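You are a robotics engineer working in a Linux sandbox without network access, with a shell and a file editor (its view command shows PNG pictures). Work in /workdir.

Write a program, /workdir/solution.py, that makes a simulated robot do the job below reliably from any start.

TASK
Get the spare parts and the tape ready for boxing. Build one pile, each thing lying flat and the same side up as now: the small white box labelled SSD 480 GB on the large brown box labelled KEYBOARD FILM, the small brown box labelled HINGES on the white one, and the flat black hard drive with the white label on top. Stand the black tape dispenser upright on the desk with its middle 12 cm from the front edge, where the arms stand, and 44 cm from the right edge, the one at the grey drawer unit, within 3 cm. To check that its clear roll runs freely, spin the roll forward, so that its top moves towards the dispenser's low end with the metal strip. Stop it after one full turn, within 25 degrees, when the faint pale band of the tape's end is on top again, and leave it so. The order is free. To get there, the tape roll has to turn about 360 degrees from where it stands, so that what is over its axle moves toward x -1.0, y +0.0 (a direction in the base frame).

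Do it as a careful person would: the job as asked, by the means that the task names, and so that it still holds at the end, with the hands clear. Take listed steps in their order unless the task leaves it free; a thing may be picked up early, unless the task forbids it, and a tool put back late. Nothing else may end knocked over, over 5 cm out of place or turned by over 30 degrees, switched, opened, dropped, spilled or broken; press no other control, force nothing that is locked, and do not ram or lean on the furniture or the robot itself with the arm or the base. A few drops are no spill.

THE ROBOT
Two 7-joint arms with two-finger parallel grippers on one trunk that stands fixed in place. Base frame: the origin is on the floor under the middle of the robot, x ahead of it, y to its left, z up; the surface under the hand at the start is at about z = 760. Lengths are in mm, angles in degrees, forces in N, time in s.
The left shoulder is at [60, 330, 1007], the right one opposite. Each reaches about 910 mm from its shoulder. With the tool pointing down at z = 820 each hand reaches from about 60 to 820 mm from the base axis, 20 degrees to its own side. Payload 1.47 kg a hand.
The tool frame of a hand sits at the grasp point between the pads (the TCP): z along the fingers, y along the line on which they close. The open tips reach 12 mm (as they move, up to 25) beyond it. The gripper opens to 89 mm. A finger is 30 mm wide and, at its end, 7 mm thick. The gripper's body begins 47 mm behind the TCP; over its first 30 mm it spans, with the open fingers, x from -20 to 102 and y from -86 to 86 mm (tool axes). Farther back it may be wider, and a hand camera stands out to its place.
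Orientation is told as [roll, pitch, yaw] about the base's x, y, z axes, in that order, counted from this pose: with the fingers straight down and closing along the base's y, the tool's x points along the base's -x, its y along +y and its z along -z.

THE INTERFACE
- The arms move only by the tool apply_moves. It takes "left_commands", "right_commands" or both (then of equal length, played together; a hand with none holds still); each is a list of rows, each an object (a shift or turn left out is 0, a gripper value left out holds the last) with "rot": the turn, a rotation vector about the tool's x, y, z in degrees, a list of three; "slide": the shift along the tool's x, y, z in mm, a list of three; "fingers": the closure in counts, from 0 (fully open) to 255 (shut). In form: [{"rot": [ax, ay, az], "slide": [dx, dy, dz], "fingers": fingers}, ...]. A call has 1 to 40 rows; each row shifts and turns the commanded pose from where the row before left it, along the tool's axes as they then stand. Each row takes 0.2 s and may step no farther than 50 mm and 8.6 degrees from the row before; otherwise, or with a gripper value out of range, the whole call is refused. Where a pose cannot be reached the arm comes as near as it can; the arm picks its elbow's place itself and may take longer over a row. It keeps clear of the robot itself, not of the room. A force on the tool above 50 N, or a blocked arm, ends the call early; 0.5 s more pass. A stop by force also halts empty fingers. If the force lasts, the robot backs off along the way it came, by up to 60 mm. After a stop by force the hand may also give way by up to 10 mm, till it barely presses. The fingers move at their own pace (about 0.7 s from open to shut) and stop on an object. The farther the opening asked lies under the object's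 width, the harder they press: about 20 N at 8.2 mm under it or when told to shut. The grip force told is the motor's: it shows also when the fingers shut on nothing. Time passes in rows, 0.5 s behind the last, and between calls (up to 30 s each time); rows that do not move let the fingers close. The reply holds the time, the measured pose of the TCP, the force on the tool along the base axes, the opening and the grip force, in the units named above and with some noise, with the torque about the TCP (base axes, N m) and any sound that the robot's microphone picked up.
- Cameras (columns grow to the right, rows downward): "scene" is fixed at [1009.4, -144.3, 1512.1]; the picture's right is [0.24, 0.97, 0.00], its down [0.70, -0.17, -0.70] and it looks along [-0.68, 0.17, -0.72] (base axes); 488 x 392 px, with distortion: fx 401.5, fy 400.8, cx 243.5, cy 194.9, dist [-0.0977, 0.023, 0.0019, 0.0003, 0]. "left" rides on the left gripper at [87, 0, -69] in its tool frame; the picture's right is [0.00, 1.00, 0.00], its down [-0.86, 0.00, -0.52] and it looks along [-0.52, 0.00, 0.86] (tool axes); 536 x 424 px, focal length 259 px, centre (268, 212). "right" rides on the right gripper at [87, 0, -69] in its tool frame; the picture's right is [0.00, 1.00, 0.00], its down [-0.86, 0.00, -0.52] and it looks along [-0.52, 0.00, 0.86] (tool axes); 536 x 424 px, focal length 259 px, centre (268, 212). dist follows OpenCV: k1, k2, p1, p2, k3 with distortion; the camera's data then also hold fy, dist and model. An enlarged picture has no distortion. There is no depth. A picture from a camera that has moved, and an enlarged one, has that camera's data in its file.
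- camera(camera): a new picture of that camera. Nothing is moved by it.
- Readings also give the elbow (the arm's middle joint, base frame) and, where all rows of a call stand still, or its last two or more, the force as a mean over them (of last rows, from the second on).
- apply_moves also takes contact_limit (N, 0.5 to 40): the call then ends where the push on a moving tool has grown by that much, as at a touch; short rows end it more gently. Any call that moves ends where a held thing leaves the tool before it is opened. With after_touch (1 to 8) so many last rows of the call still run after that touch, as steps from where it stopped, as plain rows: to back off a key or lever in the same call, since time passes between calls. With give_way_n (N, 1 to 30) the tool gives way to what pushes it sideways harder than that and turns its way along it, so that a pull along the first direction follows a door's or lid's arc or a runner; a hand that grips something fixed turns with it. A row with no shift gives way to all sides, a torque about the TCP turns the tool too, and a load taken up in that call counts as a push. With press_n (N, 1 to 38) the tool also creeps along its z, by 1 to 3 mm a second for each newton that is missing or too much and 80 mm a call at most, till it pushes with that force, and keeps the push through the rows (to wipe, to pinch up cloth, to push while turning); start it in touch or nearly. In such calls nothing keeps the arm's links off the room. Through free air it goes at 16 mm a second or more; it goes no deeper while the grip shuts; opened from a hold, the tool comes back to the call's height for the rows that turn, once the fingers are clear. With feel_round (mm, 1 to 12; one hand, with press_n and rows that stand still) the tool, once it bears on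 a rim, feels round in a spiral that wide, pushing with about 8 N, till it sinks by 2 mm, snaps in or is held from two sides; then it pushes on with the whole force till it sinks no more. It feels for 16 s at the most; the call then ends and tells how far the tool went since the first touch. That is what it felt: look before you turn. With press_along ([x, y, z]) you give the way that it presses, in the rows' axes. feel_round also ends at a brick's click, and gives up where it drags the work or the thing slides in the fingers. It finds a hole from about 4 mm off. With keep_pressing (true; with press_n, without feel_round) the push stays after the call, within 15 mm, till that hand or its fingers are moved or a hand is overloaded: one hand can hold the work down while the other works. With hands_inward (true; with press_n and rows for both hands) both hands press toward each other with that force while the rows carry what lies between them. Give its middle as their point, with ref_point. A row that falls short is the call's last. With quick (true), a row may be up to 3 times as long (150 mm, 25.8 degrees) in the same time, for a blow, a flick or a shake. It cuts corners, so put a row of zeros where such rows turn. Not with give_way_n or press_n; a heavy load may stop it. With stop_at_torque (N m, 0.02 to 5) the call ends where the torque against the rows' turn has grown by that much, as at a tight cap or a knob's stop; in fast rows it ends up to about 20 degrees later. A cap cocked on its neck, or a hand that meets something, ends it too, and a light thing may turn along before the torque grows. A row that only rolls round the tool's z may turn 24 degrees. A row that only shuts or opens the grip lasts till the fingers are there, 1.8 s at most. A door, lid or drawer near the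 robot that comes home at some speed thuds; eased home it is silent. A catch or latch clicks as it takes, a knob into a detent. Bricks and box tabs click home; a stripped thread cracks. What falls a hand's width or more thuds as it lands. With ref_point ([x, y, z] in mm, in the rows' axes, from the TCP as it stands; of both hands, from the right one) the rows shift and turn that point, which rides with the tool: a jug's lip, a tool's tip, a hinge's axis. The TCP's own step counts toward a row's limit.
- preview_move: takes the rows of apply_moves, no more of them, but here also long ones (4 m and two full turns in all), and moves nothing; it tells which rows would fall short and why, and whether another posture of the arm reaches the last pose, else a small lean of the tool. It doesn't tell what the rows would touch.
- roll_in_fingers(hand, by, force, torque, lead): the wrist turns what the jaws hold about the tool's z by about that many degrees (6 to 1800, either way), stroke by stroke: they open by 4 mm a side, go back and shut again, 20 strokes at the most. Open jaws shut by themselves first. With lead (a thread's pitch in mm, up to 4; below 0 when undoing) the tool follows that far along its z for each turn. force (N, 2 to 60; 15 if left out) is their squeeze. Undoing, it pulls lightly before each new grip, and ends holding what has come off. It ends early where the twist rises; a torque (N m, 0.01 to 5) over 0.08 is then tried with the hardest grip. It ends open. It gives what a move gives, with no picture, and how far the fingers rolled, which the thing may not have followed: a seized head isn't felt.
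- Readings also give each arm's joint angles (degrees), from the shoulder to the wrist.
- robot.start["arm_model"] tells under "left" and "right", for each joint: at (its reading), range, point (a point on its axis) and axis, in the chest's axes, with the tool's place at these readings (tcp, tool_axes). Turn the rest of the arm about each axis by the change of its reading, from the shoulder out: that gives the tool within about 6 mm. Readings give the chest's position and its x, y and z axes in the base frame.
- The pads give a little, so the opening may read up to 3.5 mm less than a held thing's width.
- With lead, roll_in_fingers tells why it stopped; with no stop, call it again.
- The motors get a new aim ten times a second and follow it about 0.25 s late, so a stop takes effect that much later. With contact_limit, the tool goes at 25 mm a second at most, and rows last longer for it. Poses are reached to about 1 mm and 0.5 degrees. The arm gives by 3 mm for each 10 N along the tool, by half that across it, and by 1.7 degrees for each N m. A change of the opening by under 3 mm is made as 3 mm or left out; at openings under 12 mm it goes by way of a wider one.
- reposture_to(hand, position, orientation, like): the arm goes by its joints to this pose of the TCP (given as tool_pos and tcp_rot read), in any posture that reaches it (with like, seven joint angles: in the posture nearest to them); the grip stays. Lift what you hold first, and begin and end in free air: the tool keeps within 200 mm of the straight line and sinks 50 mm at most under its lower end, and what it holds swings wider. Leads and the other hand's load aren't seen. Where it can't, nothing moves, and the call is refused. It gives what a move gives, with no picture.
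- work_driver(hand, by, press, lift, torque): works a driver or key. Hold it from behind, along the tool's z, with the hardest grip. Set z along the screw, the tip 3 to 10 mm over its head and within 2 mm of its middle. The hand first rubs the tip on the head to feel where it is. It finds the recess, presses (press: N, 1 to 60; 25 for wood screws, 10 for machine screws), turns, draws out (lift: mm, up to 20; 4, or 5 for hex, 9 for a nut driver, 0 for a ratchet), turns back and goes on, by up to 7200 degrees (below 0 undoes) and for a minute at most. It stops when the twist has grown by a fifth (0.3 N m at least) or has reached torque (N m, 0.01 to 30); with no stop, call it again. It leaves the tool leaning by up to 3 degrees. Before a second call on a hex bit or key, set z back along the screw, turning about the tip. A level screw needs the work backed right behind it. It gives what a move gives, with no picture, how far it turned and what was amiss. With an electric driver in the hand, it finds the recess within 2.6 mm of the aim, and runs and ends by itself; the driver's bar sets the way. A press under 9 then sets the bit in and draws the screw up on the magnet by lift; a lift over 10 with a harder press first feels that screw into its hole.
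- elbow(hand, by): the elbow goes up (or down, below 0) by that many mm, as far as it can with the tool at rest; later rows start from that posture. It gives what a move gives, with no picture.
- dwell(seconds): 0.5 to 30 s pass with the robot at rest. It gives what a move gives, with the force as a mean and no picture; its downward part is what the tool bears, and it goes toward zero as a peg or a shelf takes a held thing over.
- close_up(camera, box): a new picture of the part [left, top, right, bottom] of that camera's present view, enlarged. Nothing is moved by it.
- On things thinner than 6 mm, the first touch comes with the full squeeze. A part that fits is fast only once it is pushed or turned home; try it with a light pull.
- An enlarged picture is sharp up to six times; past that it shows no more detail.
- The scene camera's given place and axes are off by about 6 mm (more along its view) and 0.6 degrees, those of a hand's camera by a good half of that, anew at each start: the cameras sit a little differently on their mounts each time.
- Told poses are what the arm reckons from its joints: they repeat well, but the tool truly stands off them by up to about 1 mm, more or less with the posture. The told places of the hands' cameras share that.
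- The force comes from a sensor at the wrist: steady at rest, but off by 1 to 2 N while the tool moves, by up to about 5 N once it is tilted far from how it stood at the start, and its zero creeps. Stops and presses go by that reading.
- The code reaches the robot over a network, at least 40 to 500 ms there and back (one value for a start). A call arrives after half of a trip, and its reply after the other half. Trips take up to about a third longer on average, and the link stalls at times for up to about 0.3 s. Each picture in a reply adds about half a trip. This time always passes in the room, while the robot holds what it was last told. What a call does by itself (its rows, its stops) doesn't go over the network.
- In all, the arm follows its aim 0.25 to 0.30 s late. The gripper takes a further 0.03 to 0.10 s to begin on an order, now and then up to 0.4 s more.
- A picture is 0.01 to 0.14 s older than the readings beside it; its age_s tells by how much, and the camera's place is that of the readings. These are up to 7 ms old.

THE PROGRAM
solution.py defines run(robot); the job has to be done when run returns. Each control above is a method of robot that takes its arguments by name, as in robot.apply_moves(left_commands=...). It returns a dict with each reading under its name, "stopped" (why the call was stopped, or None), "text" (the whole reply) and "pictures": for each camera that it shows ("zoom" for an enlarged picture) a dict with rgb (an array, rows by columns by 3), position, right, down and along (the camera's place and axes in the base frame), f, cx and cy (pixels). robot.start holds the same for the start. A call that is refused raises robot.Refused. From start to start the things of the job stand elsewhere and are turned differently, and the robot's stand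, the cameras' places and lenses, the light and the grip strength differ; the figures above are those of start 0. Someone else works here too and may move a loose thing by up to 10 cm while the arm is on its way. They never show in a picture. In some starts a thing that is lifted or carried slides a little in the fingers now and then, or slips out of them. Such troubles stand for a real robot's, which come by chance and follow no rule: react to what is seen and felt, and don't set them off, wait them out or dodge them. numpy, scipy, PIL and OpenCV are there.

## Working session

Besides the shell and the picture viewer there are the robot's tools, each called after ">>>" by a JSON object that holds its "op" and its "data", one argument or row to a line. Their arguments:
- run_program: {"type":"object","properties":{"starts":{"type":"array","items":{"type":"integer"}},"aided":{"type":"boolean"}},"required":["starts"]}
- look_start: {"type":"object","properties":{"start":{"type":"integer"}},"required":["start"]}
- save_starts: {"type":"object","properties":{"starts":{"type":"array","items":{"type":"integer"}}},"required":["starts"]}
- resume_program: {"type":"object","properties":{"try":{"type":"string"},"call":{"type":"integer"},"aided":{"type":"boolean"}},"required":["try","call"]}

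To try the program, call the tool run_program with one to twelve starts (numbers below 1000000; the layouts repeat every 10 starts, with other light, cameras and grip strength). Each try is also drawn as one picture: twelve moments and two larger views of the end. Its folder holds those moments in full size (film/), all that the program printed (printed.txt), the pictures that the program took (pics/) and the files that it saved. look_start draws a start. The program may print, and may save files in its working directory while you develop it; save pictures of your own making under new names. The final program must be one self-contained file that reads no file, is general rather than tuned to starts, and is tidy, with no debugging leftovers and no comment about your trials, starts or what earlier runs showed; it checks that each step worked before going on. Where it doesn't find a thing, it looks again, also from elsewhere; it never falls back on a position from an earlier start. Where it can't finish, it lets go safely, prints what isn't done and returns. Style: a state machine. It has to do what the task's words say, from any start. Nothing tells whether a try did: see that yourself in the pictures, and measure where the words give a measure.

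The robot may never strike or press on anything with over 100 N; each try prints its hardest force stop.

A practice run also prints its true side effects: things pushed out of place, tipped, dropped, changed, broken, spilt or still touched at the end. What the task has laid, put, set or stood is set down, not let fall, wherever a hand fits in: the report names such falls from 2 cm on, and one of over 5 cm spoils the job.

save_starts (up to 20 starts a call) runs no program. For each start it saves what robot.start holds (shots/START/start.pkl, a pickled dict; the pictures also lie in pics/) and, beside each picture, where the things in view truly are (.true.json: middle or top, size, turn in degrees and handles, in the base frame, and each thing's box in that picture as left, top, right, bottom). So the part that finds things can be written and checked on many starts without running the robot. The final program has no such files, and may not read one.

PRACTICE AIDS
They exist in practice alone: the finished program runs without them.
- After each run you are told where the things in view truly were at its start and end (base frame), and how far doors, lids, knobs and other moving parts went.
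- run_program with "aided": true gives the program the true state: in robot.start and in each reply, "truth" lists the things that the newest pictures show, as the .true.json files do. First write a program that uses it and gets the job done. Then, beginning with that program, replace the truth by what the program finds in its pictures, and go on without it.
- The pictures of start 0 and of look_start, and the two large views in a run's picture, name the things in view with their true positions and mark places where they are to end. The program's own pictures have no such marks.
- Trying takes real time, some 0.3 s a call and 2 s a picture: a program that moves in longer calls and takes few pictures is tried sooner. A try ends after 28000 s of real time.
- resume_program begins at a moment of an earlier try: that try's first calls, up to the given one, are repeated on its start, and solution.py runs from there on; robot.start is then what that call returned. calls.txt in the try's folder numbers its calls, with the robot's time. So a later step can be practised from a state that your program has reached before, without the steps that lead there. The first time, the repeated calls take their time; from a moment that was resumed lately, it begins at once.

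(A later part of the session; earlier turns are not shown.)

```bash
cd /workdir; ls; ls runs | tail -20; wc -l dev/p*.py solution.py; cat dev/build.sh
```

```text
__pycache__
data
dev
pics
runs
shots
solution.py
start0
008_start31
008_start32
008_start33
008_start34
008_start35
008_start36
008_start37
008_start38
008_start39
009_start5
010_start40
010_start41
010_start42
010_start43
010_start44
010_start45
010_start46
010_start47
010_start48
010_start49
   145 dev/p0_head.py
   513 dev/p1_vision.py
   459 dev/p1_vision_old.py
   206 dev/p2_arms.py
   608 dev/p3_job.py
   602 dev/p3_job_old.py
  1541 solution.py
  4074 total
cd /workdir; cat dev/p0_head.py dev/p1_vision.py dev/p2_arms.py dev/p3_job.py > solution.py
if [ "$1" = dbg ]; then cat dev/dbg.py >> solution.py; fi
python3 -m py_compile solution.py
```

```bash
cd /workdir; cat dev/p0_head.py dev/p1_vision.py
```

```text
"""Pile up the spare parts, stand the tape dispenser at its place and spin its roll once.

Lengths are in mm and angles in degrees, in the robot's base frame.
The file has four parts: geometry, vision, the arms, and the state machine that does the job.
"""
import itertools
import math
from collections import Counter
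from dataclasses import dataclass, replace
from enum import Enum, auto

import cv2
import numpy as np
from scipy.optimize import least_squares
from scipy.spatial.transform import Rotation

# ---------------------------------------------------------------- geometry

LARGE, WHITE, SMALL = "KEYBOARD FILM box", "SSD box", "HINGES box"
DRIVE, DISPENSER = "hard drive", "tape dispenser"
PILE = (LARGE, WHITE, SMALL, DRIVE)
SIZES = {LARGE: (200, 130, 45), WHITE: (120, 80, 22), SMALL: (90, 75, 40),
         DRIVE: (100, 70, 8), DISPENSER: (106, 74, 101)}
FROM_FRONT, FROM_RIGHT = 120.0, 440.0
NOMINAL_DESK_Z = 760.0

# Patches on the drive's top (x from, x to, y from, y to): its label, and the black around it.
LABEL_PATCHES = ((-22, 6, -5, 5), (14, 40, -12, -2), (0, 42, -31, -25))
BLACK_PATCHES = ((-45, -34, -29, 29), (-30, 44, 16, 29), (-30, -12, -29, -16))

# The dispenser's own frame has x from its low end to its high end, and z up from the desk.
WALL_OUTLINE = ((-52, 0), (-49, 50), (-39, 72), (-14, 86), (20, 87.5), (39, 98), (48, 92), (51.5, 80), (51.5, 0))
WALL_Y = 36.5
METAL_STRIP = ((-47.5, -27.3, 74), (-47.5, 27.3, 74), (-40.3, 27.3, 75), (-40.3, -27.3, 75))
AXLE = np.array([12.0, 0.0, 68.0])
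ROLL_RADIUS, ROLL_WIDTH, BAND_WIDTH = 33.3, 48.4, 38

UP = np.array([0.0, 0.0, 1.0])
CUBE = np.array(list(itertools.product((-1.0, 1.0), repeat=3)))


def wrap(angle, period=360.0):
    return (angle + period / 2) % period - period / 2


def turn_z(angle):
    c, s = math.cos(math.radians(angle)), math.sin(math.radians(angle))
    return np.array([[c, -s, 0.0], [s, c, 0.0], [0.0, 0.0, 1.0]])


def bearing(vector):
    return math.degrees(math.atan2(vector[1], vector[0]))


def block(low, high):
    """The eight corners of a block."""
    low, high = np.array(low, float), np.array(high, float)
    return (low + high) / 2 + CUBE * (high - low) / 2


def lattice(*spans):
    """Points on a regular lattice; each span is (from, to, count)."""
    return np.array(list(itertools.product(*(np.linspace(*span) for span in spans))))


@dataclass(frozen=True)
class Thing:
    """A thing lying flat: the middle of its underside, and the bearing of its long side."""
    name: str
    foot: np.ndarray
    yaw: float

    @property
    def size(self):
        return np.array(SIZES[self.name], float)

    @property
    def top(self):
        return self.foot[2] + self.size[2]

    @property
    def leverage(self):
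        """The shifts (x, y) and the turn that each move the thing's corners by 1 mm."""
        return np.array([1.0, 1.0, math.degrees(2 / np.linalg.norm(self.size[:2]))])

    def to_base(self, points):
        return np.asarray(points, float) @ turn_z(self.yaw).T + self.foot

    def to_own(self, points):
        return (np.asarray(points, float) - self.foot) @ turn_z(self.yaw)

    def corners(self):
        return self.to_base((CUBE + UP) * self.size / 2)

    def skin(self):
        """Points spread over the thing's bulk."""
        return self.to_base(lattice((-0.5, 0.5, 11), (-0.5, 0.5, 9), (0, 1, 2)) * self.size)

    def distance(self, points):
        """How far the nearest of the points is from the thing's block; 0 if one is inside."""
        excess = np.abs(self.to_own(points) - UP * self.size[2] / 2) - self.size / 2
        return float(np.linalg.norm(np.maximum(excess, 0), axis=-1).min())

    def hides(self, points, eye):
        """Which of the points lie behind the thing as seen from the eye."""
        origin = self.to_own(eye) - UP * self.size[2] / 2
        rays = self.to_own(points) - self.to_own(eye) + 1e-9
        half = self.size / 2 + [1.5, 1.5, -0.5]
        first, second = (-half - origin) / rays, (half - origin) / rays
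        enter, leave = np.minimum(first, second).max(-1), np.maximum(first, second).min(-1)
        return (enter < leave) & (enter < 1) & (leave > 0)

    def apart(self, other):
        return float(np.linalg.norm(self.foot[:2] - other.foot[:2]))

    def rests_on(self, other):
        over = (np.abs(other.to_own(self.foot)[:2]) < other.size[:2] / 2 + 5).all()
        return bool(over) and abs(self.foot[2] - other.top) < 3

    def riders(self, others):
        """Those of the others that rest on this thing, directly or not."""
        return [rider for other in others if other.rests_on(self) for rider in [other] + other.riders(others)]

    def carried(self, old, new):
        """Where this thing is once the box under it has gone from old to new."""
        new = replace(new, yaw=old.yaw + wrap(new.yaw - old.yaw, 180))
        return replace(self, foot=new.to_base(old.to_own(self.foot)), yaw=self.yaw + new.yaw - old.yaw)


@dataclass(frozen=True)
class Desk:
    """The desk's top: its front right corner, and the bearing in which it leads away from the robot."""
    corner: np.ndarray
    yaw: float

    @property
    def z(self):
        return float(self.corner[2])

    def point(self, from_front, from_right):
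        return self.corner + turn_z(self.yaw) @ np.array([from_front, from_right, 0.0])

    def to_own(self, points):
        return (np.asarray(points, float) - self.corner) @ turn_z(self.yaw)


# ---------------------------------------------------------------- vision

# Shares of a thing's edges that must show: to stop looking, to believe a new place, to keep the old one.
CLEARLY, SURELY, LIKELY = 0.85, 0.65, 0.5


def step(value, width):
    """A soft 0-to-1 step at value = 0."""
    return np.clip(0.5 + value / (2 * width), 0, 1)


def sample(image, pixels):
    pixels = pixels.astype(np.float32)
    flat = pixels.reshape(-1, pixels.shape[-2], 2)
    values = cv2.remap(image, flat, None, cv2.INTER_LINEAR, borderMode=cv2.BORDER_CONSTANT)
    return values.reshape(pixels.shape[:-1] + image.shape[2:])


class Lens:
    """What is learnt about one hand camera: how it sits on its mount, and how the wood looks in it."""

    def __init__(self):
        self.shift, self.twist = np.zeros(3), np.zeros(3)
        self.wood = None


class View:
    """A picture with its camera, and the solids (fingers, load, other hand) that block it."""

    def __init__(self, picture, lens, solids):
        self.lens = lens
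        self.told_eye = np.array(picture["position"], float)
        self.told_axes = np.array([picture[key] for key in ("right", "down", "along")], float).T
        self.focus, self.centre = picture["f"], np.array([picture["cx"], picture["cy"]]) - 0.5
        self.rgb = np.asarray(picture["rgb"], np.float32)
        logs = np.log(cv2.GaussianBlur(self.rgb, (0, 0), 0.7) + 8)
        self.light, self.warmth = logs.mean(2), logs[..., 0] - logs[..., 2]
        self.detail = self.light - cv2.GaussianBlur(self.light, (0, 0), 2.5)
        self.grain = cv2.GaussianBlur(np.abs(self.detail), (0, 0), 2)
        self.colour = np.dstack([self.light, self.warmth])
        self.materials = None
        self.free = np.zeros(self.light.shape, np.float32)
        self.free[2:-2, 2:-2] = 1
        self.set_mount()
        for solid in solids:
            ahead = solid[(solid - self.eye) @ self.axes[:, 2] > 10]
            if len(ahead) >= 3:
                outline = cv2.convexHull(self.project(ahead).round().astype(np.int32))
                cv2.fillConvexPoly(self.free, outline, 0)
        self.free = cv2.erode(self.free, np.ones((7, 7), np.uint8))

    def set_mount(self):
        self.eye = self.told_eye + self.told_axes @ self.lens.shift
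        self.axes = self.told_axes @ Rotation.from_rotvec(self.lens.twist, degrees=True).as_matrix()

    def project(self, points):
        seen = (points - self.eye) @ self.axes
        pixels = seen[..., :2] / np.maximum(seen[..., 2:], 1e-3) * self.focus + self.centre
        return np.clip(pixels, -2e4, 2e4)

    def shows(self, points, things=()):
        """Which of the points are in the picture and hidden neither by the robot nor by the things."""
        clear = sample(self.free, self.project(points)) > 0.99
        for thing in things:
            clear &= ~thing.hides(points, self.eye)
        return clear

    def overlooks(self, points, things=()):
        """Which of the points it shows from high enough above to judge their colour."""
        rays = self.eye - points
        return self.shows(points, things) & (rays[:, 2] > 0.55 * np.linalg.norm(rays, axis=1))

    def on_plane(self, pixels, z):
        rays = np.c_[(pixels - self.centre) / self.focus, np.ones(len(pixels))] @ self.axes.T
        return self.eye + rays * (z - self.eye[2]) / rays[:, 2:]

    def wood_pixels(self):
        """Light, warmth and grain of the pixels that look like the desk's wood."""
        warm = (self.free > 0) & (self.warmth > 0.3) & (self.grain > 0.012)
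        return np.c_[self.light[warm], self.warmth[warm], self.grain[warm]]

    def looks(self, kind):
        """How much each pixel looks like the given material, from 0 to 1."""
        if self.materials is None:
            self.materials = self.sort_pixels()
        return self.materials[kind]

    def sort_pixels(self):
        light, warmth, grain = self.lens.wood
        pixels = self.wood_pixels()
        if len(pixels) > 0.1 * self.light.size:
            light = np.median(pixels[:, 0])
        light, warmth = self.light - light, self.warmth - warmth
        warm = step(warmth + 0.23, 0.08) * step(light + 1.0, 0.2)
        grey = (1 - warm) * step(warmth + 0.8, 0.1)
        smooth = step(0.55 - self.grain / grain, 0.15)
        materials = {"warm": warm, "wood": warm * (1 - smooth), "grey": grey,
                     "card": warm * smooth * step(light - 0.05, 0.1),
                     "white": grey * smooth * step(light - 0.3, 0.1),
                     "pale": grey * step(light - 0.3, 0.1),
                     "dark": grey * step(0.3 - light, 0.1), "light": light}
        return {kind: share.astype(np.float32) for kind, share in materials.items()}


def plane_grid(x_range, y_range, z, cell):
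    xs, ys = np.meshgrid(np.arange(*x_range, cell), np.arange(*y_range, cell), indexing="ij")
    return np.dstack([xs, ys, np.full(xs.shape, z)])


def seen_on(views, kind, points):
    """The mean look of points over the views that show them, and the weight of those views."""
    total, weight = np.zeros(points.shape[:-1], np.float32), np.zeros(points.shape[:-1], np.float32)
    for view in views:
        pixels = view.project(points)
        rays = view.eye - points
        steepness = np.clip(rays[..., 2] / np.linalg.norm(rays, axis=-1), 0, 1) ** 4
        share = sample(view.free, pixels) * steepness
        total += share * sample(view.looks(kind), pixels)
        weight += share
    return total / np.maximum(weight, 1e-6), weight


def match_grain(views, z):
    """Pixels of the same spot of wood in two views: a list of (view, view, pixels, pixels)."""
    cell, half, reach = 1.5, 14, 9
    grid = plane_grid((250, 950), (-850, 750), z, cell)
    flats = []
    for view in views:
        pixels = view.project(grid)
        near = np.linalg.norm(grid[..., :2] - view.eye[:2], axis=-1) < 1.1 * (view.eye[2] - z)
        light = sample(view.light, pixels)
        detail = cv2.GaussianBlur(light, (0, 0), 0.8) - cv2.GaussianBlur(light, (0, 0), 3)
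        wood = sample(view.looks("wood") * view.free, pixels) * near
        flats.append((detail, cv2.blur(wood, (2 * half + 1,) * 2) > 0.8))
    matches, margin = [], half + reach
    for (i, (first, good_i)), (j, (second, good_j)) in itertools.combinations(enumerate(flats), 2):
        spots = np.argwhere((good_i & good_j)[margin:-margin:16, margin:-margin:16]) * 16 + margin
        here, there = [], []
        for row, col in spots[::1 + len(spots) // 80]:
            patch = first[row - half:row + half + 1, col - half:col + half + 1]
            area = second[row - margin:row + margin + 1, col - margin:col + margin + 1]
            likeness = cv2.matchTemplate(area, patch, cv2.TM_CCOEFF_NORMED)
            r, c = np.unravel_index(likeness.argmax(), likeness.shape)
            if likeness[r, c] > 0.6 and 0 < r < 2 * reach and 0 < c < 2 * reach:
                lag = [r - reach + peak_offset(likeness[r - 1:r + 2, c]),
                       c - reach + peak_offset(likeness[r, c - 1:c + 2]), 0]
                here.append(grid[row, col])
                there.append(grid[row, col] + cell * np.array(lag))
        if len(here) >= 4:
            matches.append((views[i], views[j], views[i].project(np.array(here)),
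                            views[j].project(np.array(there))))
    return matches


def peak_offset(three):
    return 0.5 * (three[0] - three[2]) / min(three[0] - 2 * three[1] + three[2], -1e-9)


def calibrate(views, z, z_doubt):
    """Finds the cameras' mount errors and the desk's height from the wood's grain seen twice.

    Returns that height, or None if there is too little grain or the views do not agree.
    """
    lenses = list({id(view.lens): view.lens for view in views}.values())
    for lens in lenses:
        lens.wood = np.median(np.vstack([v.wood_pixels() for v in views if v.lens is lens]), axis=0)
    matches = match_grain(views, z)
    if sum(len(match[2]) for match in matches) < 60:
        return None
    spreads = np.array([2.5, 2.5, 2.5, 0.3, 0.3, 0.3] * len(lenses) + [z_doubt])

    def mismatch(values):
        values = values * spreads
        for lens, own in zip(lenses, values[:-1].reshape(-1, 6)):
            lens.shift, lens.twist = own[:3], own[3:]
        for view in views:
            view.set_mount()
        height = z + values[-1]
        return np.concatenate([(a.on_plane(p, height) - b.on_plane(q, height))[:, :2].ravel()
                               for a, b, p, q in matches])

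    def cost(values):
        errors = mismatch(values)
        return np.r_[np.sign(errors) * np.sqrt(np.log1p(errors ** 2)) / 3, values]

    best = least_squares(cost, np.zeros(len(spreads))).x
    return z + best[-1] * z_doubt if np.median(np.abs(mismatch(best))) < 1.5 else None


def border_line(warm, seen, grid):
    """The straight border where, down the rows of the maps, the floor ends and a stretch of wood begins."""
    def mean_from(share, rows):
        sums = np.cumsum(np.pad(share * seen, ((1, rows - 1), (0, 0))), axis=0)
        return (sums[rows:] - sums[:-rows]) / rows

    span = 8
    rise = mean_from(1 - warm, span)[:-span] + mean_from(warm, span)[span:]
    rise[mean_from(warm, 60)[span:] < 0.8] = 0
    points = []
    for col in range(rise.shape[1]):
        rows = np.flatnonzero(rise[:, col] > 1.7)
        if len(rows):
            row = rows[0] + rise[rows[0]:rows[0] + span, col].argmax() + span
            points.append((grid[row, col, :2] + grid[row - 1, col, :2]) / 2)
    points = np.array(points)
    if len(points) < 40:
< truncated lines 353-376 >
...nt[0]) @ inward > 10]
    warm, weight = seen_on(above, "warm", grid)
    front = border_line(warm, weight > 0.05, grid) or front
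    depth = (grid[..., :2] - front[0]) @ inward
    strip = (weight > 0.05) & (depth > 10) & (depth < 240) & (grid[..., 1] < -350)
    right = border_line(warm.T, strip.T, grid.transpose(1, 0, 2))
    if right is None or abs(front[1] @ right[1]) > 0.08:
        return None
    corner = front[0] + front[1] * ((right[0] - front[0]) @ front[1])
    return Desk(np.append(corner, z), wrap(bearing(front[1]) + 90, 180))


def edges_of(name):
    """A thing's edges in its own frame: (start, end, how far inside the silhouette it still shows)."""
    def ring(points, depth):
        return [(a, b, depth) for a, b in zip(points, points[1:] + points[:1])]

    if name == DISPENSER:
        edges = ring(list(METAL_STRIP), math.inf)
        for side in (-1, 1):
            edges += [(a, b, 5.0 if min(a[2], b[2]) > 60 else 0.4)
                      for a, b, _ in ring([(x, side * WALL_Y, z) for x, z in WALL_OUTLINE], 0)]
            rim = [roll_point(angle, side * ROLL_WIDTH / 2) for angle in (-36, 0, 36)]
            edges += ring(rim, math.inf)[:2]
        return edges + [((x, -WALL_Y, z), (x, WALL_Y, z), 0.4) for x, z in (WALL_OUTLINE[0], (51, 24))]
    length, width, height = SIZES[name]
    plan = [(sx * length / 2, sy * width / 2) for sx, sy in ((-1, -1), (1, -1), (1, 1), (-1, 1))]
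    return (ring([(x, y, height) for x, y in plan], math.inf) + ring([(x, y, 0) for x, y in plan], 0.4)
            + [((x, y, 0), (x, y, height), 0.4) for x, y in plan])


def roll_point(angle, across):
    """A point on the tape roll in the dispenser's frame, turned forward from the top by the angle."""
    angle = math.radians(angle)
    return AXLE + [-ROLL_RADIUS * math.sin(angle), across, ROLL_RADIUS * math.cos(angle)]


def edge_pieces(thing, view, others):
    """The thing's edges that the view shows, cut into pieces of eight points each."""
    edges = edges_of(thing.name)
    ends = thing.to_base([(a, b) for a, b, _ in edges])
    if ((ends - view.eye) @ view.axes[:, 2]).min() < 15:
        return np.zeros((0, 8, 3))
    pixels = view.project(ends)
    outline = cv2.convexHull(pixels.reshape(-1, 2).astype(np.float32))
    pieces = []
    for (a, b), (p, q), (_, _, depth) in zip(ends, pixels, edges):
        inside = cv2.pointPolygonTest(outline, tuple(map(float, (p + q) / 2)), True)
        if np.linalg.norm(q - p) > 5 and inside * np.linalg.norm(a - view.eye) / view.focus < depth:
            count = max(1, round(np.linalg.norm(b - a) / 22))
            shares = np.linspace(0.04, 0.96, count * 8).reshape(count, 8, 1)
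            pieces.extend(a + shares * (b - a))
    pieces = np.array(pieces).reshape(-1, 8, 3)
    return pieces[view.shows(pieces, others).all(1)] if len(pieces) else pieces


def edge_evidence(thing, views, others, reach):
    """For each visible edge piece: the contrast across it at each half step out to the reach,
    how many steps it moves as the thing shifts (x, y) and turns, and its weight."""
    offsets = np.arange(-2 * reach - 2, 2 * reach + 3) / 2
    evidence = [(np.zeros((0, 4 * reach + 1), np.float32), np.zeros((0, 3)), np.zeros(0))]
    for view in views:
        pieces = edge_pieces(thing, view, others)
        if not len(pieces):
            continue
        pixels, middles = view.project(pieces), pieces.mean(1)
        pace = max(1.0, 0.8 * view.focus / np.linalg.norm(view.eye - middles.mean(0)))
        along = pixels[:, -1] - pixels[:, 0]
        lengths = np.linalg.norm(along, axis=1)
        normals = np.c_[-along[:, 1], along[:, 0]] / lengths[:, None]
        nudges = (np.eye(3)[0], np.eye(3)[1], np.cross(UP, middles - thing.foot) * math.pi / 180)
        slopes = np.array([((view.project(middles + n) - view.project(middles)) * normals).sum(1) for n in nudges]).T
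        spots = pixels[:, :, None] + normals[:, None, None] * pace * offsets[:, None]
        colour, free = sample(view.colour, spots).mean(1), sample(view.free, spots).min(1) > 0.99
        contrast = np.linalg.norm(colour[:, 4:] - colour[:, :-4], axis=2) * (free[:, 4:] & free[:, :-4])
        evidence.append((contrast, slopes / pace, np.sqrt(lengths / pace)))
    return [np.concatenate(parts) for parts in zip(*evidence)]


def fit_edges(thing, views, others, play):
    """The thing, shifted and turned by about the play at most, so that its edges lie on those of the pictures."""
    trials = lattice(*[(-1, 1, 13)] * 3)
    for span in (span for span in (18, 9, 3, 1) if span <= play):
        reach = 4 + 3 * span
        contrast, slopes, weights = edge_evidence(thing, views, others, reach)
        if not len(weights):
            break
        moves = trials * span * thing.leverage
        places = np.clip(2 * (slopes @ moves.T + reach), 0, contrast.shape[1] - 1.001)
        strength = cv2.dilate(np.sqrt(contrast + 0.02), np.ones((1, 2 * (span // 6) + 1), np.uint8))
        index, rows = places.astype(int), np.arange(len(strength))[:, None]
        values = strength[rows, index] + (places - index) * (strength[rows, index + 1] - strength[rows, index])
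        move = moves[(weights @ values - 1e-2 * np.abs(trials).sum(1)).argmax()]
        thing = replace(thing, foot=thing.foot + [move[0], move[1], 0], yaw=thing.yaw + move[2])
    return thing


def edge_tally(things, rest, views):
    """The weight of the things' edges that the pictures bear out, the weight of all their visible
    edges, and whether the former fix the first thing's position and turn."""
    borne_weight, all_weight, fixed = 0.0, 0.0, False
    for thing in things:
        others = [other for other in things + rest if other is not thing]
        contrast, slopes, weights = edge_evidence(thing, views, others, 4)
        near = contrast[:, 6:11].max(1)
        borne = (near > 0.09) & (near > 0.4 * contrast.max(1))
        borne_weight, all_weight = borne_weight + weights[borne].sum(), all_weight + weights.sum()
        if thing is things[0]:
            hold = slopes[borne] / np.linalg.norm(slopes[borne, :2], axis=1, keepdims=True) * thing.leverage
            fixed = np.linalg.eigvalsh(hold.T @ hold)[0] > 0.25
    return borne_weight, all_weight, fixed


def mean_look(kind, points, views, others):
    """The mean look of those points that the views overlook, or None if they are too few."""
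    values = []
    for view in views:
        values.extend(sample(view.looks(kind), view.project(points))[view.overlooks(points, others)])
    return float(np.mean(values)) if len(values) >= 6 else None


def top_points(thing, inset):
    x, y = thing.size[:2] / 2 - inset
    height = AXLE[2] if thing.name == DISPENSER else thing.size[2]
    return thing.to_base(lattice((-x, x, 23), (-y, y, 15), (height, height, 1)))


def shown_share(thing, views, others):
    """The share of the thing's top that at least one view overlooks."""
    return float(np.any([view.overlooks(top_points(thing, 0), others) for view in views], axis=0).mean())


def likeness(thing, views, others):
    """How well the thing's visible top has that thing's colours and marks, from 0 to 1."""
    def look(kind, points, unseen=0.0):
        value = mean_look(kind, points, views, others)
        return unseen if value is None else value

    def patches(which, sign):
        return thing.to_base(np.vstack([lattice((x0, x1, 7), (y0, y1, 4), (thing.size[2], thing.size[2], 1))
                                        for x0, x1, y0, y1 in which]) * [sign, sign, 1])

    if thing.name == DRIVE:
        label = max(look("light", patches(LABEL_PATCHES, sign), -9) - look("light", patches(BLACK_PATCHES, sign), 9)
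                    for sign in (-1, 1))
        return float(step(look("grey", top_points(thing, 4)) - 0.6, 0.2) * step(label - 0.4, 0.15))
    if thing.name == DISPENSER:
        (x0, y0, z0), _, (x1, y1, z1), _ = METAL_STRIP
        strip = lattice((x0 + 2, x1 - 2, 2), (y0 + 5, y1 - 5, 8), ((z0 + z1) / 2, (z0 + z1) / 2, 1))
        shine = look("light", thing.to_base(strip), 9) - look("light", thing.to_base(strip + [11, 0, 0]), 0)
        return float(step(look("grey", top_points(thing, 4)) - 0.6, 0.2) * step(shine - 0.4, 0.3))
    if thing.name == WHITE:
        return float(step(look("pale", top_points(thing, 4)) - 0.5, 0.25))
    return float(step(look("card", top_points(thing, 10)) - 0.4, 0.25))


def candidates(name, views, desk, level, allowed):
    """Likely places of a thing that lies at this level: where a patch of its size has its colour."""
    cell = 3.0
    length, width, height = SIZES[name]
    kind, inset = {LARGE: ("card", 6), SMALL: ("card", 6), WHITE: ("white", 6),
                   DRIVE: ("grey", 0), DISPENSER: ("dark", 0)}[name]
    grid = plane_grid((desk.corner[0] - 120, desk.corner[0] + 560), (desk.corner[1] - 60, 800),
                      level + min(height, 60), cell)
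    own = desk.to_own(grid)
    possible = allowed(grid) & (own[..., 0] > 0) & (own[..., 0] < 440) & (own[..., 1] > 0)
    if not possible.any():
        return []
    rows, cols = np.nonzero(possible)
    window = np.s_[max(rows.min() - 50, 0):rows.max() + 50, max(cols.min() - 50, 0):cols.max() + 50]
    grid, possible = grid[window], possible[window]
    look, weight = seen_on(views, kind, grid)
    known = (weight > 0.02).astype(np.float32)
    ticks = np.arange(-48, 49) * cell
    best, best_yaw = np.full(look.shape, -1.0), np.zeros(look.shape)
    for yaw in range(-90, 90, 6):
        spots = np.dstack(np.meshgrid(ticks, ticks, indexing="ij")) @ turn_z(yaw)[:2, :2]
        beyond = np.maximum(np.abs(spots[..., 0]) - length / 2, np.abs(spots[..., 1]) - width / 2) + inset
        means = []
        for patch in (beyond < 0, (beyond > 2) & (beyond < 20)):
            patch = patch.astype(np.float32) / patch.sum()
            means.append(cv2.filter2D(look * known, -1, patch) / np.maximum(cv2.filter2D(known, -1, patch), 0.6))
        score = np.where(possible, means[0] - means[1], -1)
        best_yaw[score > best] = yaw
        best = np.maximum(best, score)
    found = []
    while len(found) < 4 and best.max() > 0.2:
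        row, col = np.unravel_index(best.argmax(), best.shape)
        found.append(Thing(name, np.append(grid[row, col, :2], level), best_yaw[row, col]))
        best[np.linalg.norm(grid - grid[row, col], axis=-1) < 30] = -1
    return found


def guesses(name, views, desk, others, near, radius):
    """Rough places where the thing may be, on the desk or on one of the boxes."""
    bases = [other for other in others if other.name in PILE[:PILE.index(name)]] if name in PILE else []
    for base in [None] + bases:
        level = base.top if base else desk.z

        def allowed(grid):
            fits = np.linalg.norm(grid[..., :2] - near[:2], axis=-1) < radius
            for other in others:
                inside = (np.abs(other.to_own(grid)[..., :2]) < other.size[:2] / 2).all(-1)
                if other is base:
                    fits &= inside
                elif other.foot[2] < level + 3 < other.top:
                    fits &= ~inside
            return fits

        for guess in candidates(name, views, desk, level, allowed):
            for turn in (0, 90, 180, 270) if name == DISPENSER else (0, 90) if name == SMALL else (0,):
                yield replace(guess, yaw=wrap(guess.yaw + turn))


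def locate(name, old, others, views, desk, radius):
    """Where the thing is now, followed by what rests on it; None if the views do not show it.

    Each possible place is rated by how much better the pictures' edges are explained with the
    thing there than without it, so that it cannot borrow the edges of the other things.
    """
    riders = old.riders(others) if old else []
    rest = [other for other in others if other.name not in [rider.name for rider in riders]]
    borne_without, all_without, _ = edge_tally(rest, [], views)
    options = []

    def group_at(thing):
        return [thing] + [rider.carried(old, thing) for rider in riders]

    def consider(guess, play):
        group = group_at(fit_edges(guess, views, rest + group_at(guess)[1:], play))
        borne, visible, fixed = edge_tally(group, rest, views)
        if not fixed:
            return
        borne_rest, all_rest, _ = edge_tally(rest, group, views)
        gain = borne + borne_rest - borne_without - (visible + all_rest - all_without) / 2
        look = 1.0 if name == LARGE else likeness(group[0], views, rest)
        sure = look * min(borne / visible, 0.5 + gain / visible)
        if guess is old and play <= 3:
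            if borne / visible > LIKELY and look > 0.3:
                options.append((gain + 0.1 * visible, sure, group))
        elif sure > SURELY and (name == LARGE or shown_share(group[0], views, rest) > 0.4):
            options.append((gain, sure, group))

    def best():
        return max(options, key=lambda option: option[0], default=(0.0, 0.0, None))

    if old:
        consider(old, 3)
        consider(old, 18)
    if best()[1] < CLEARLY:
        for guess in guesses(name, views, desk, rest, old.foot if old else desk.corner, radius):
            consider(guess, 18)
    if best()[1] < CLEARLY and old and name == LARGE:
        # Under a pile or a load it shows too little colour to be picked out, so its edges are sought all round.
        for x, y, turn in lattice((-102, 102, 7), (-102, 102, 7), (-9, 9, 2)):
            consider(replace(old, foot=old.foot + [x, y, 0], yaw=old.yaw + turn), 18)
    return best()[2]


def stays(thing, views, others):
    """Whether the views, which need not show its top, still show the thing's edges where they should be."""
    borne, visible, _ = edge_tally([fit_edges(thing, views, others, 3)], others, views)
    return borne >= 0.4 * visible


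def band_angle(dispenser, view):
    """How far forward of the top the pale band is, or None if the view does not show it."""
    angles = np.arange(-150, 151)
    across = np.linspace(-0.4, 0.4, 25) * ROLL_WIDTH
    points = dispenser.to_base([[roll_point(angle, y) for y in across] for angle in angles])
    middles = points[:, len(across) // 2]
    rays = view.eye - middles
    facing = ((middles - dispenser.to_base(AXLE)) * rays).sum(1) / ROLL_RADIUS / np.linalg.norm(rays, axis=1)
    usable = (facing > 0.3) & view.shows(points).all(1)
    light = sample(view.light, view.project(points))
    jumps = np.roll(light, -2, axis=0) - np.roll(light, 2, axis=0)
    # The band's ends are sharp and run right across the roll, which glints do not.
    rise, fall = (np.where(usable, np.percentile(sign * jumps, 25, axis=1), 0) for sign in (1, -1))
    rise, fall = (np.max([np.roll(edge, k) for k in (-1, 0, 1)], axis=0) * 0.8 + edge * 0.2 for edge in (rise, fall))
    rise, fall = rise[:-BAND_WIDTH], fall[BAND_WIDTH:]
    scores = np.sqrt(np.maximum(rise, 0) * np.maximum(fall, 0)) * (np.minimum(rise, fall) > 0.06)
    return float(angles[scores.argmax()] + BAND_WIDTH / 2) if scores.max() > 0.12 else None
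```

```bash
cd /workdir; cat dev/p2_arms.py; sed -n 205,236p dev/p1_vision.py
```

```text
# ---------------------------------------------------------------- the arms

FULL_GAP, GAP_PER_COUNT = 88.8, 0.35
FINGER_WIDTH = 30.0
FINGERS_DOWN = np.diag([-1.0, 1.0, -1.0])
# Shoulder to wrist with the elbow still well bent; and the wrist's place behind and beside the TCP.
ARM_SPAN, WRIST_BACK, WRIST_ASIDE = 632.0, 247.0, 76.0
WRIST_MARGIN = 22.0


class Trouble(Exception):
    """A step did not go as it should."""


def tip_depth(gap):
    """How far the finger tips reach beyond the TCP at this opening."""
    return float(np.interp(gap, (0, 26, 47, 61, 68, 75, 82, 88.8), (24.1, 24.5, 22.8, 20.5, 18.7, 16.9, 14.4, 12)))


def gripper_points(gap):
    """Points on those sides of the gripper that could meet something, in the tool frame."""
    tip = tip_depth(gap)
    profile = ((0, 0), (8, 0), (13, 12), (15, 22), (18, 32), (24, 40), (32, 47))
    fingers = [(x, side * (gap / 2 + out), tip - up) for x in np.linspace(-0.5, 0.5, 6) * FINGER_WIDTH
               for side in (-1, 1) for out, up in profile]
    return np.vstack([fingers, lattice((-21, 21, 5), (-87, 87, 19), (-47, -47, 1)),
                      lattice((30, 103, 8), (-25, 25, 6), (-47, -47, 1)),
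                      lattice((-60, 50, 8), (-88, 88, 12), (-77, -77, 1))])


def finger_blocks(gap):
    """Blocks round the fingers and their links, in the tool frame."""
    blocks = [block((-30, -90, -60), (30, 90, -45))]
    for side in (-1, 1):
        blocks.append(block((-16, side * (gap / 2 - 1), -45), (16, side * (gap / 2 + 16), tip_depth(gap) + 3)))
        blocks.append(block((-16, side * gap / 2, -50), (18, side * 90, -22)))
    return blocks


@dataclass(frozen=True)
class Pose:
    """A pose of the TCP. The camera looks towards the bearing yaw; lean lifts the camera's side."""
    pos: np.ndarray
    yaw: float
    lean: float = 0.0

    @property
    def axes(self):
        return Rotation.from_euler("yz", [self.lean, self.yaw], degrees=True).as_matrix() @ FINGERS_DOWN

    def to_base(self, points):
        return points @ self.axes.T + self.pos

    def raised(self, by):
        return replace(self, pos=self.pos + by * UP)

    def at_height(self, z):
        return self.raised(z - self.pos[2])

    def towards(self, other, share):
        return Pose(self.pos + share * (other.pos - self.pos), self.yaw + share * (other.yaw - self.yaw),
                    self.lean + share * (other.lean - self.lean))


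class Hand:
    """One arm with its gripper and camera. It keeps track of the pose that it was last told."""

    def __init__(self, robot, name, readings):
        self.robot, self.name, self.readings = robot, name, readings
        self.side = 1 if name == "left" else -1
        self.shoulder = np.add(readings["chest position"], robot.start["arm_model"][name]["point"][1])
        self.lens = Lens()
        self.told_pos, self.told_axes = self.pos, self.axes

    def read(self, what):
        return self.readings[f"{self.name}_{what}"]

    @property
    def pos(self):
        return np.array(self.read("tool_pos"), float)

    @property
    def axes(self):
        return Rotation.from_euler("xyz", self.read("tcp_rot"), degrees=True).as_matrix() @ FINGERS_DOWN

    @property
    def gap(self):
        return self.read("finger_gap")

    @property
    def pose(self):
        """The told pose, its yaw wound as far as the wrist is."""
        _, lean, yaw = Rotation.from_matrix(self.told_axes @ FINGERS_DOWN).as_euler("xyz", degrees=True)
        wound = bearing(self.pos - self.shoulder) + 180 + self.side * self.read("joint angles")[6]
        return Pose(self.told_pos, wound + wrap(yaw - wound), lean)

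    def wrist_turn(self, pose):
        """The wrist's turn at the pose, from 0 at one end of its range to 360 at the other."""
        return (pose.yaw - bearing(pose.pos - self.shoulder)) % 360

    def wound(self, pose):
        return replace(pose, yaw=bearing(pose.pos - self.shoulder) + self.wrist_turn(pose))

    def stretch(self, pose):
        along = pose.axes[:, 2]
        arm = pose.pos - WRIST_BACK * along - self.shoulder
        return math.hypot(np.linalg.norm(np.cross(arm, along)) - WRIST_ASIDE, arm @ along)

    def reaches(self, pose):
        return self.stretch(pose) < ARM_SPAN and abs(self.wrist_turn(pose) - 180) < 180 - WRIST_MARGIN

    def within_reach(self, pose):
        """The pose, drawn back towards the shoulder as far as is needed to reach it."""
        inward = turn_z(bearing(self.shoulder - pose.pos))[:, 0]
        for back in range(0, 400, 5):
            nearer = replace(pose, pos=pose.pos + back * inward)
            if self.stretch(nearer) < ARM_SPAN:
                return nearer
        raise Trouble(f"the {self.name} hand cannot reach that high")

    def send(self, rows, **options):
        """Plays the rows; returns why they were stopped, or None."""
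        for first in range(0, len(rows), 40):
            reply = self.robot.apply_moves(**{f"{self.name}_commands": rows[first:first + 40]}, **options)
            self.readings.update(reply)
            if reply["stopped"]:
                return reply["stopped"]
        return None

    def follow(self, way, speed, **options):
        """Moves from the told pose through the poses of the way; returns why it was stopped, or None."""
        way = [self.pose] + list(way)
        efforts = [max(np.linalg.norm(b.pos - a.pos) / (0.2 * speed), math.hypot(b.yaw - a.yaw, b.lean - a.lean) / 8)
                   for a, b in zip(way, way[1:])]
        marks = np.cumsum([0] + efforts) + 1e-6 * np.arange(len(way))
        ramp = [] if options or marks[-1] < 2 else [0.3, 0.65]
        paces = np.array(ramp + [1.0] * math.ceil(marks[-1] - 2 * sum(ramp)) + ramp[::-1])
        rows, pos, axes = [], self.told_pos, self.told_axes
        for place in np.interp(np.cumsum(paces) / paces.sum() * marks[-1], marks, np.arange(len(way))):
            index = min(int(place), len(way) - 2)
            pose = way[index].towards(way[index + 1], place - index)
            rows.append({"rot": Rotation.from_matrix(axes.T @ pose.axes).as_rotvec(degrees=True).tolist(),
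                         "slide": (axes.T @ (pose.pos - pos)).tolist()})
            pos, axes = pose.pos, pose.axes
        stopped = self.send(rows, **options)
        # The readings scatter round the told pose, so they only correct it in part unless they are far off.
        twist = Rotation.from_matrix(axes.T @ self.axes).as_rotvec(degrees=True)
        trust = 1.0 if stopped or np.linalg.norm(self.pos - pos) > 2.5 or np.linalg.norm(twist) > 1.5 else 0.4
        self.told_pos = pos + trust * (self.pos - pos)
        self.told_axes = axes @ Rotation.from_rotvec(trust * twist, degrees=True).as_matrix()
        return stopped

    def is_at(self, pose, within):
        twist = Rotation.from_matrix(pose.axes.T @ self.axes).magnitude()
        return np.linalg.norm(self.pos - pose.pos) < within and math.degrees(twist) < within

    def go(self, *way, speed=220.0, within=4.0):
        """Moves through free air and makes sure that it got there."""
        way = [self.wound(pose) for pose in way]
        for _ in range(3):
            stopped = self.follow(way, speed)
            if stopped:
                raise Trouble(f"the {self.name} hand was stopped: {stopped}")
            if self.is_at(way[-1], within):
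                return
            way = way[-1:]
        if not self.is_at(way[-1], 4.0):
            raise Trouble(f"the {self.name} hand fell short of its aim")

    def raise_elbow(self):
        """Puts an elbow that has wandered back over the arm, where the joints have the most room."""
        pose = self.pose
        if abs(self.read("joint angles")[2]) > 35:
            like = [-self.side * bearing(pose.pos - self.shoulder), 0, 0, 105, 0, 85,
                    self.side * (self.wrist_turn(pose) - 180)]
            self.readings.update(self.robot.reposture_to(
                hand=self.name, position=self.read("tool_pos"), orientation=self.read("tcp_rot"), like=like))
            self.told_pos, self.told_axes = self.pos, self.axes

    def shift(self, by, speed, **options):
        pose = self.pose
        return self.follow([replace(pose, pos=pose.pos + by)], speed, **options)

    def lower(self, z, speed, force):
        """Goes straight down to z, or till it meets something with that force; tells whether it was stopped."""
        drop = self.told_pos[2] - z
        return drop > 0.2 and self.shift(-drop * UP, speed, contact_limit=force) is not None

    def rise(self, z):
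        if self.pos[2] < z - 5:
            stopped = self.follow([self.within_reach(self.pose.at_height(z))], 150.0)
            if stopped:
                raise Trouble(f"the {self.name} hand was stopped: {stopped}")

    def set_gap(self, gap):
        counts = 255 if gap <= 0 else max(0, round((FULL_GAP - gap) / GAP_PER_COUNT))
        self.send([{"fingers": counts}])

    def blocks(self, whole):
        """Blocks round the fingers, or round the whole hand and wrist, in the base frame."""
        blocks = finger_blocks(self.gap)
        if whole:
            blocks += [block((-70, -70, -330), (70, 70, -45)), block((20, -30, -110), (105, 30, -45))]
        return [points @ self.axes.T + self.pos for points in blocks]

            points.append((grid[row, col, :2] + grid[row - 1, col, :2]) / 2)
    points = np.array(points)
    if len(points) < 40:
        return None
    pairs = np.random.default_rng(0).integers(len(points), size=(200, 2))
    best = np.zeros(len(points), bool)
    for a, b in points[pairs]:
        length = np.linalg.norm(b - a)
        if length > 50:
            close = np.abs((points - a) @ np.array([a[1] - b[1], b[0] - a[0]])) < 3 * length
            best = close if close.sum() > best.sum() else best
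    if best.sum() < max(40, 0.5 * len(points)):
        return None
    middle = points[best].mean(0)
    return middle, np.linalg.svd(points[best] - middle, full_matrices=False)[2][0]


def find_desk(views, z):
    """The desk, from its front and right edges against the floor, or None."""
    grid = plane_grid((200, 900), (-1000, 600), z, 2.0)
    warm, weight = seen_on(views, "warm", grid)
    front = border_line(warm, weight > 0.05, grid)
    if front is None:
        return None
    inward = np.array([front[1][1], -front[1][0]]) * np.sign(front[1][1])
    # A camera in front of the desk sees its front face too, so the edge is taken from the others.
    above = [view for view in views if (view.eye[:2] - front[0]) @ inward > 10]
    warm, weight = seen_on(above, "warm", grid)
    front = border_line(warm, weight > 0.05, grid) or front
    depth = (grid[..., :2] - front[0]) @ inward
    strip = (weight > 0.05) & (depth > 10) & (depth < 240) & (grid[..., 1] < -350)
    right = border_line(warm.T, strip.T, grid.transpose(1, 0, 2))
```

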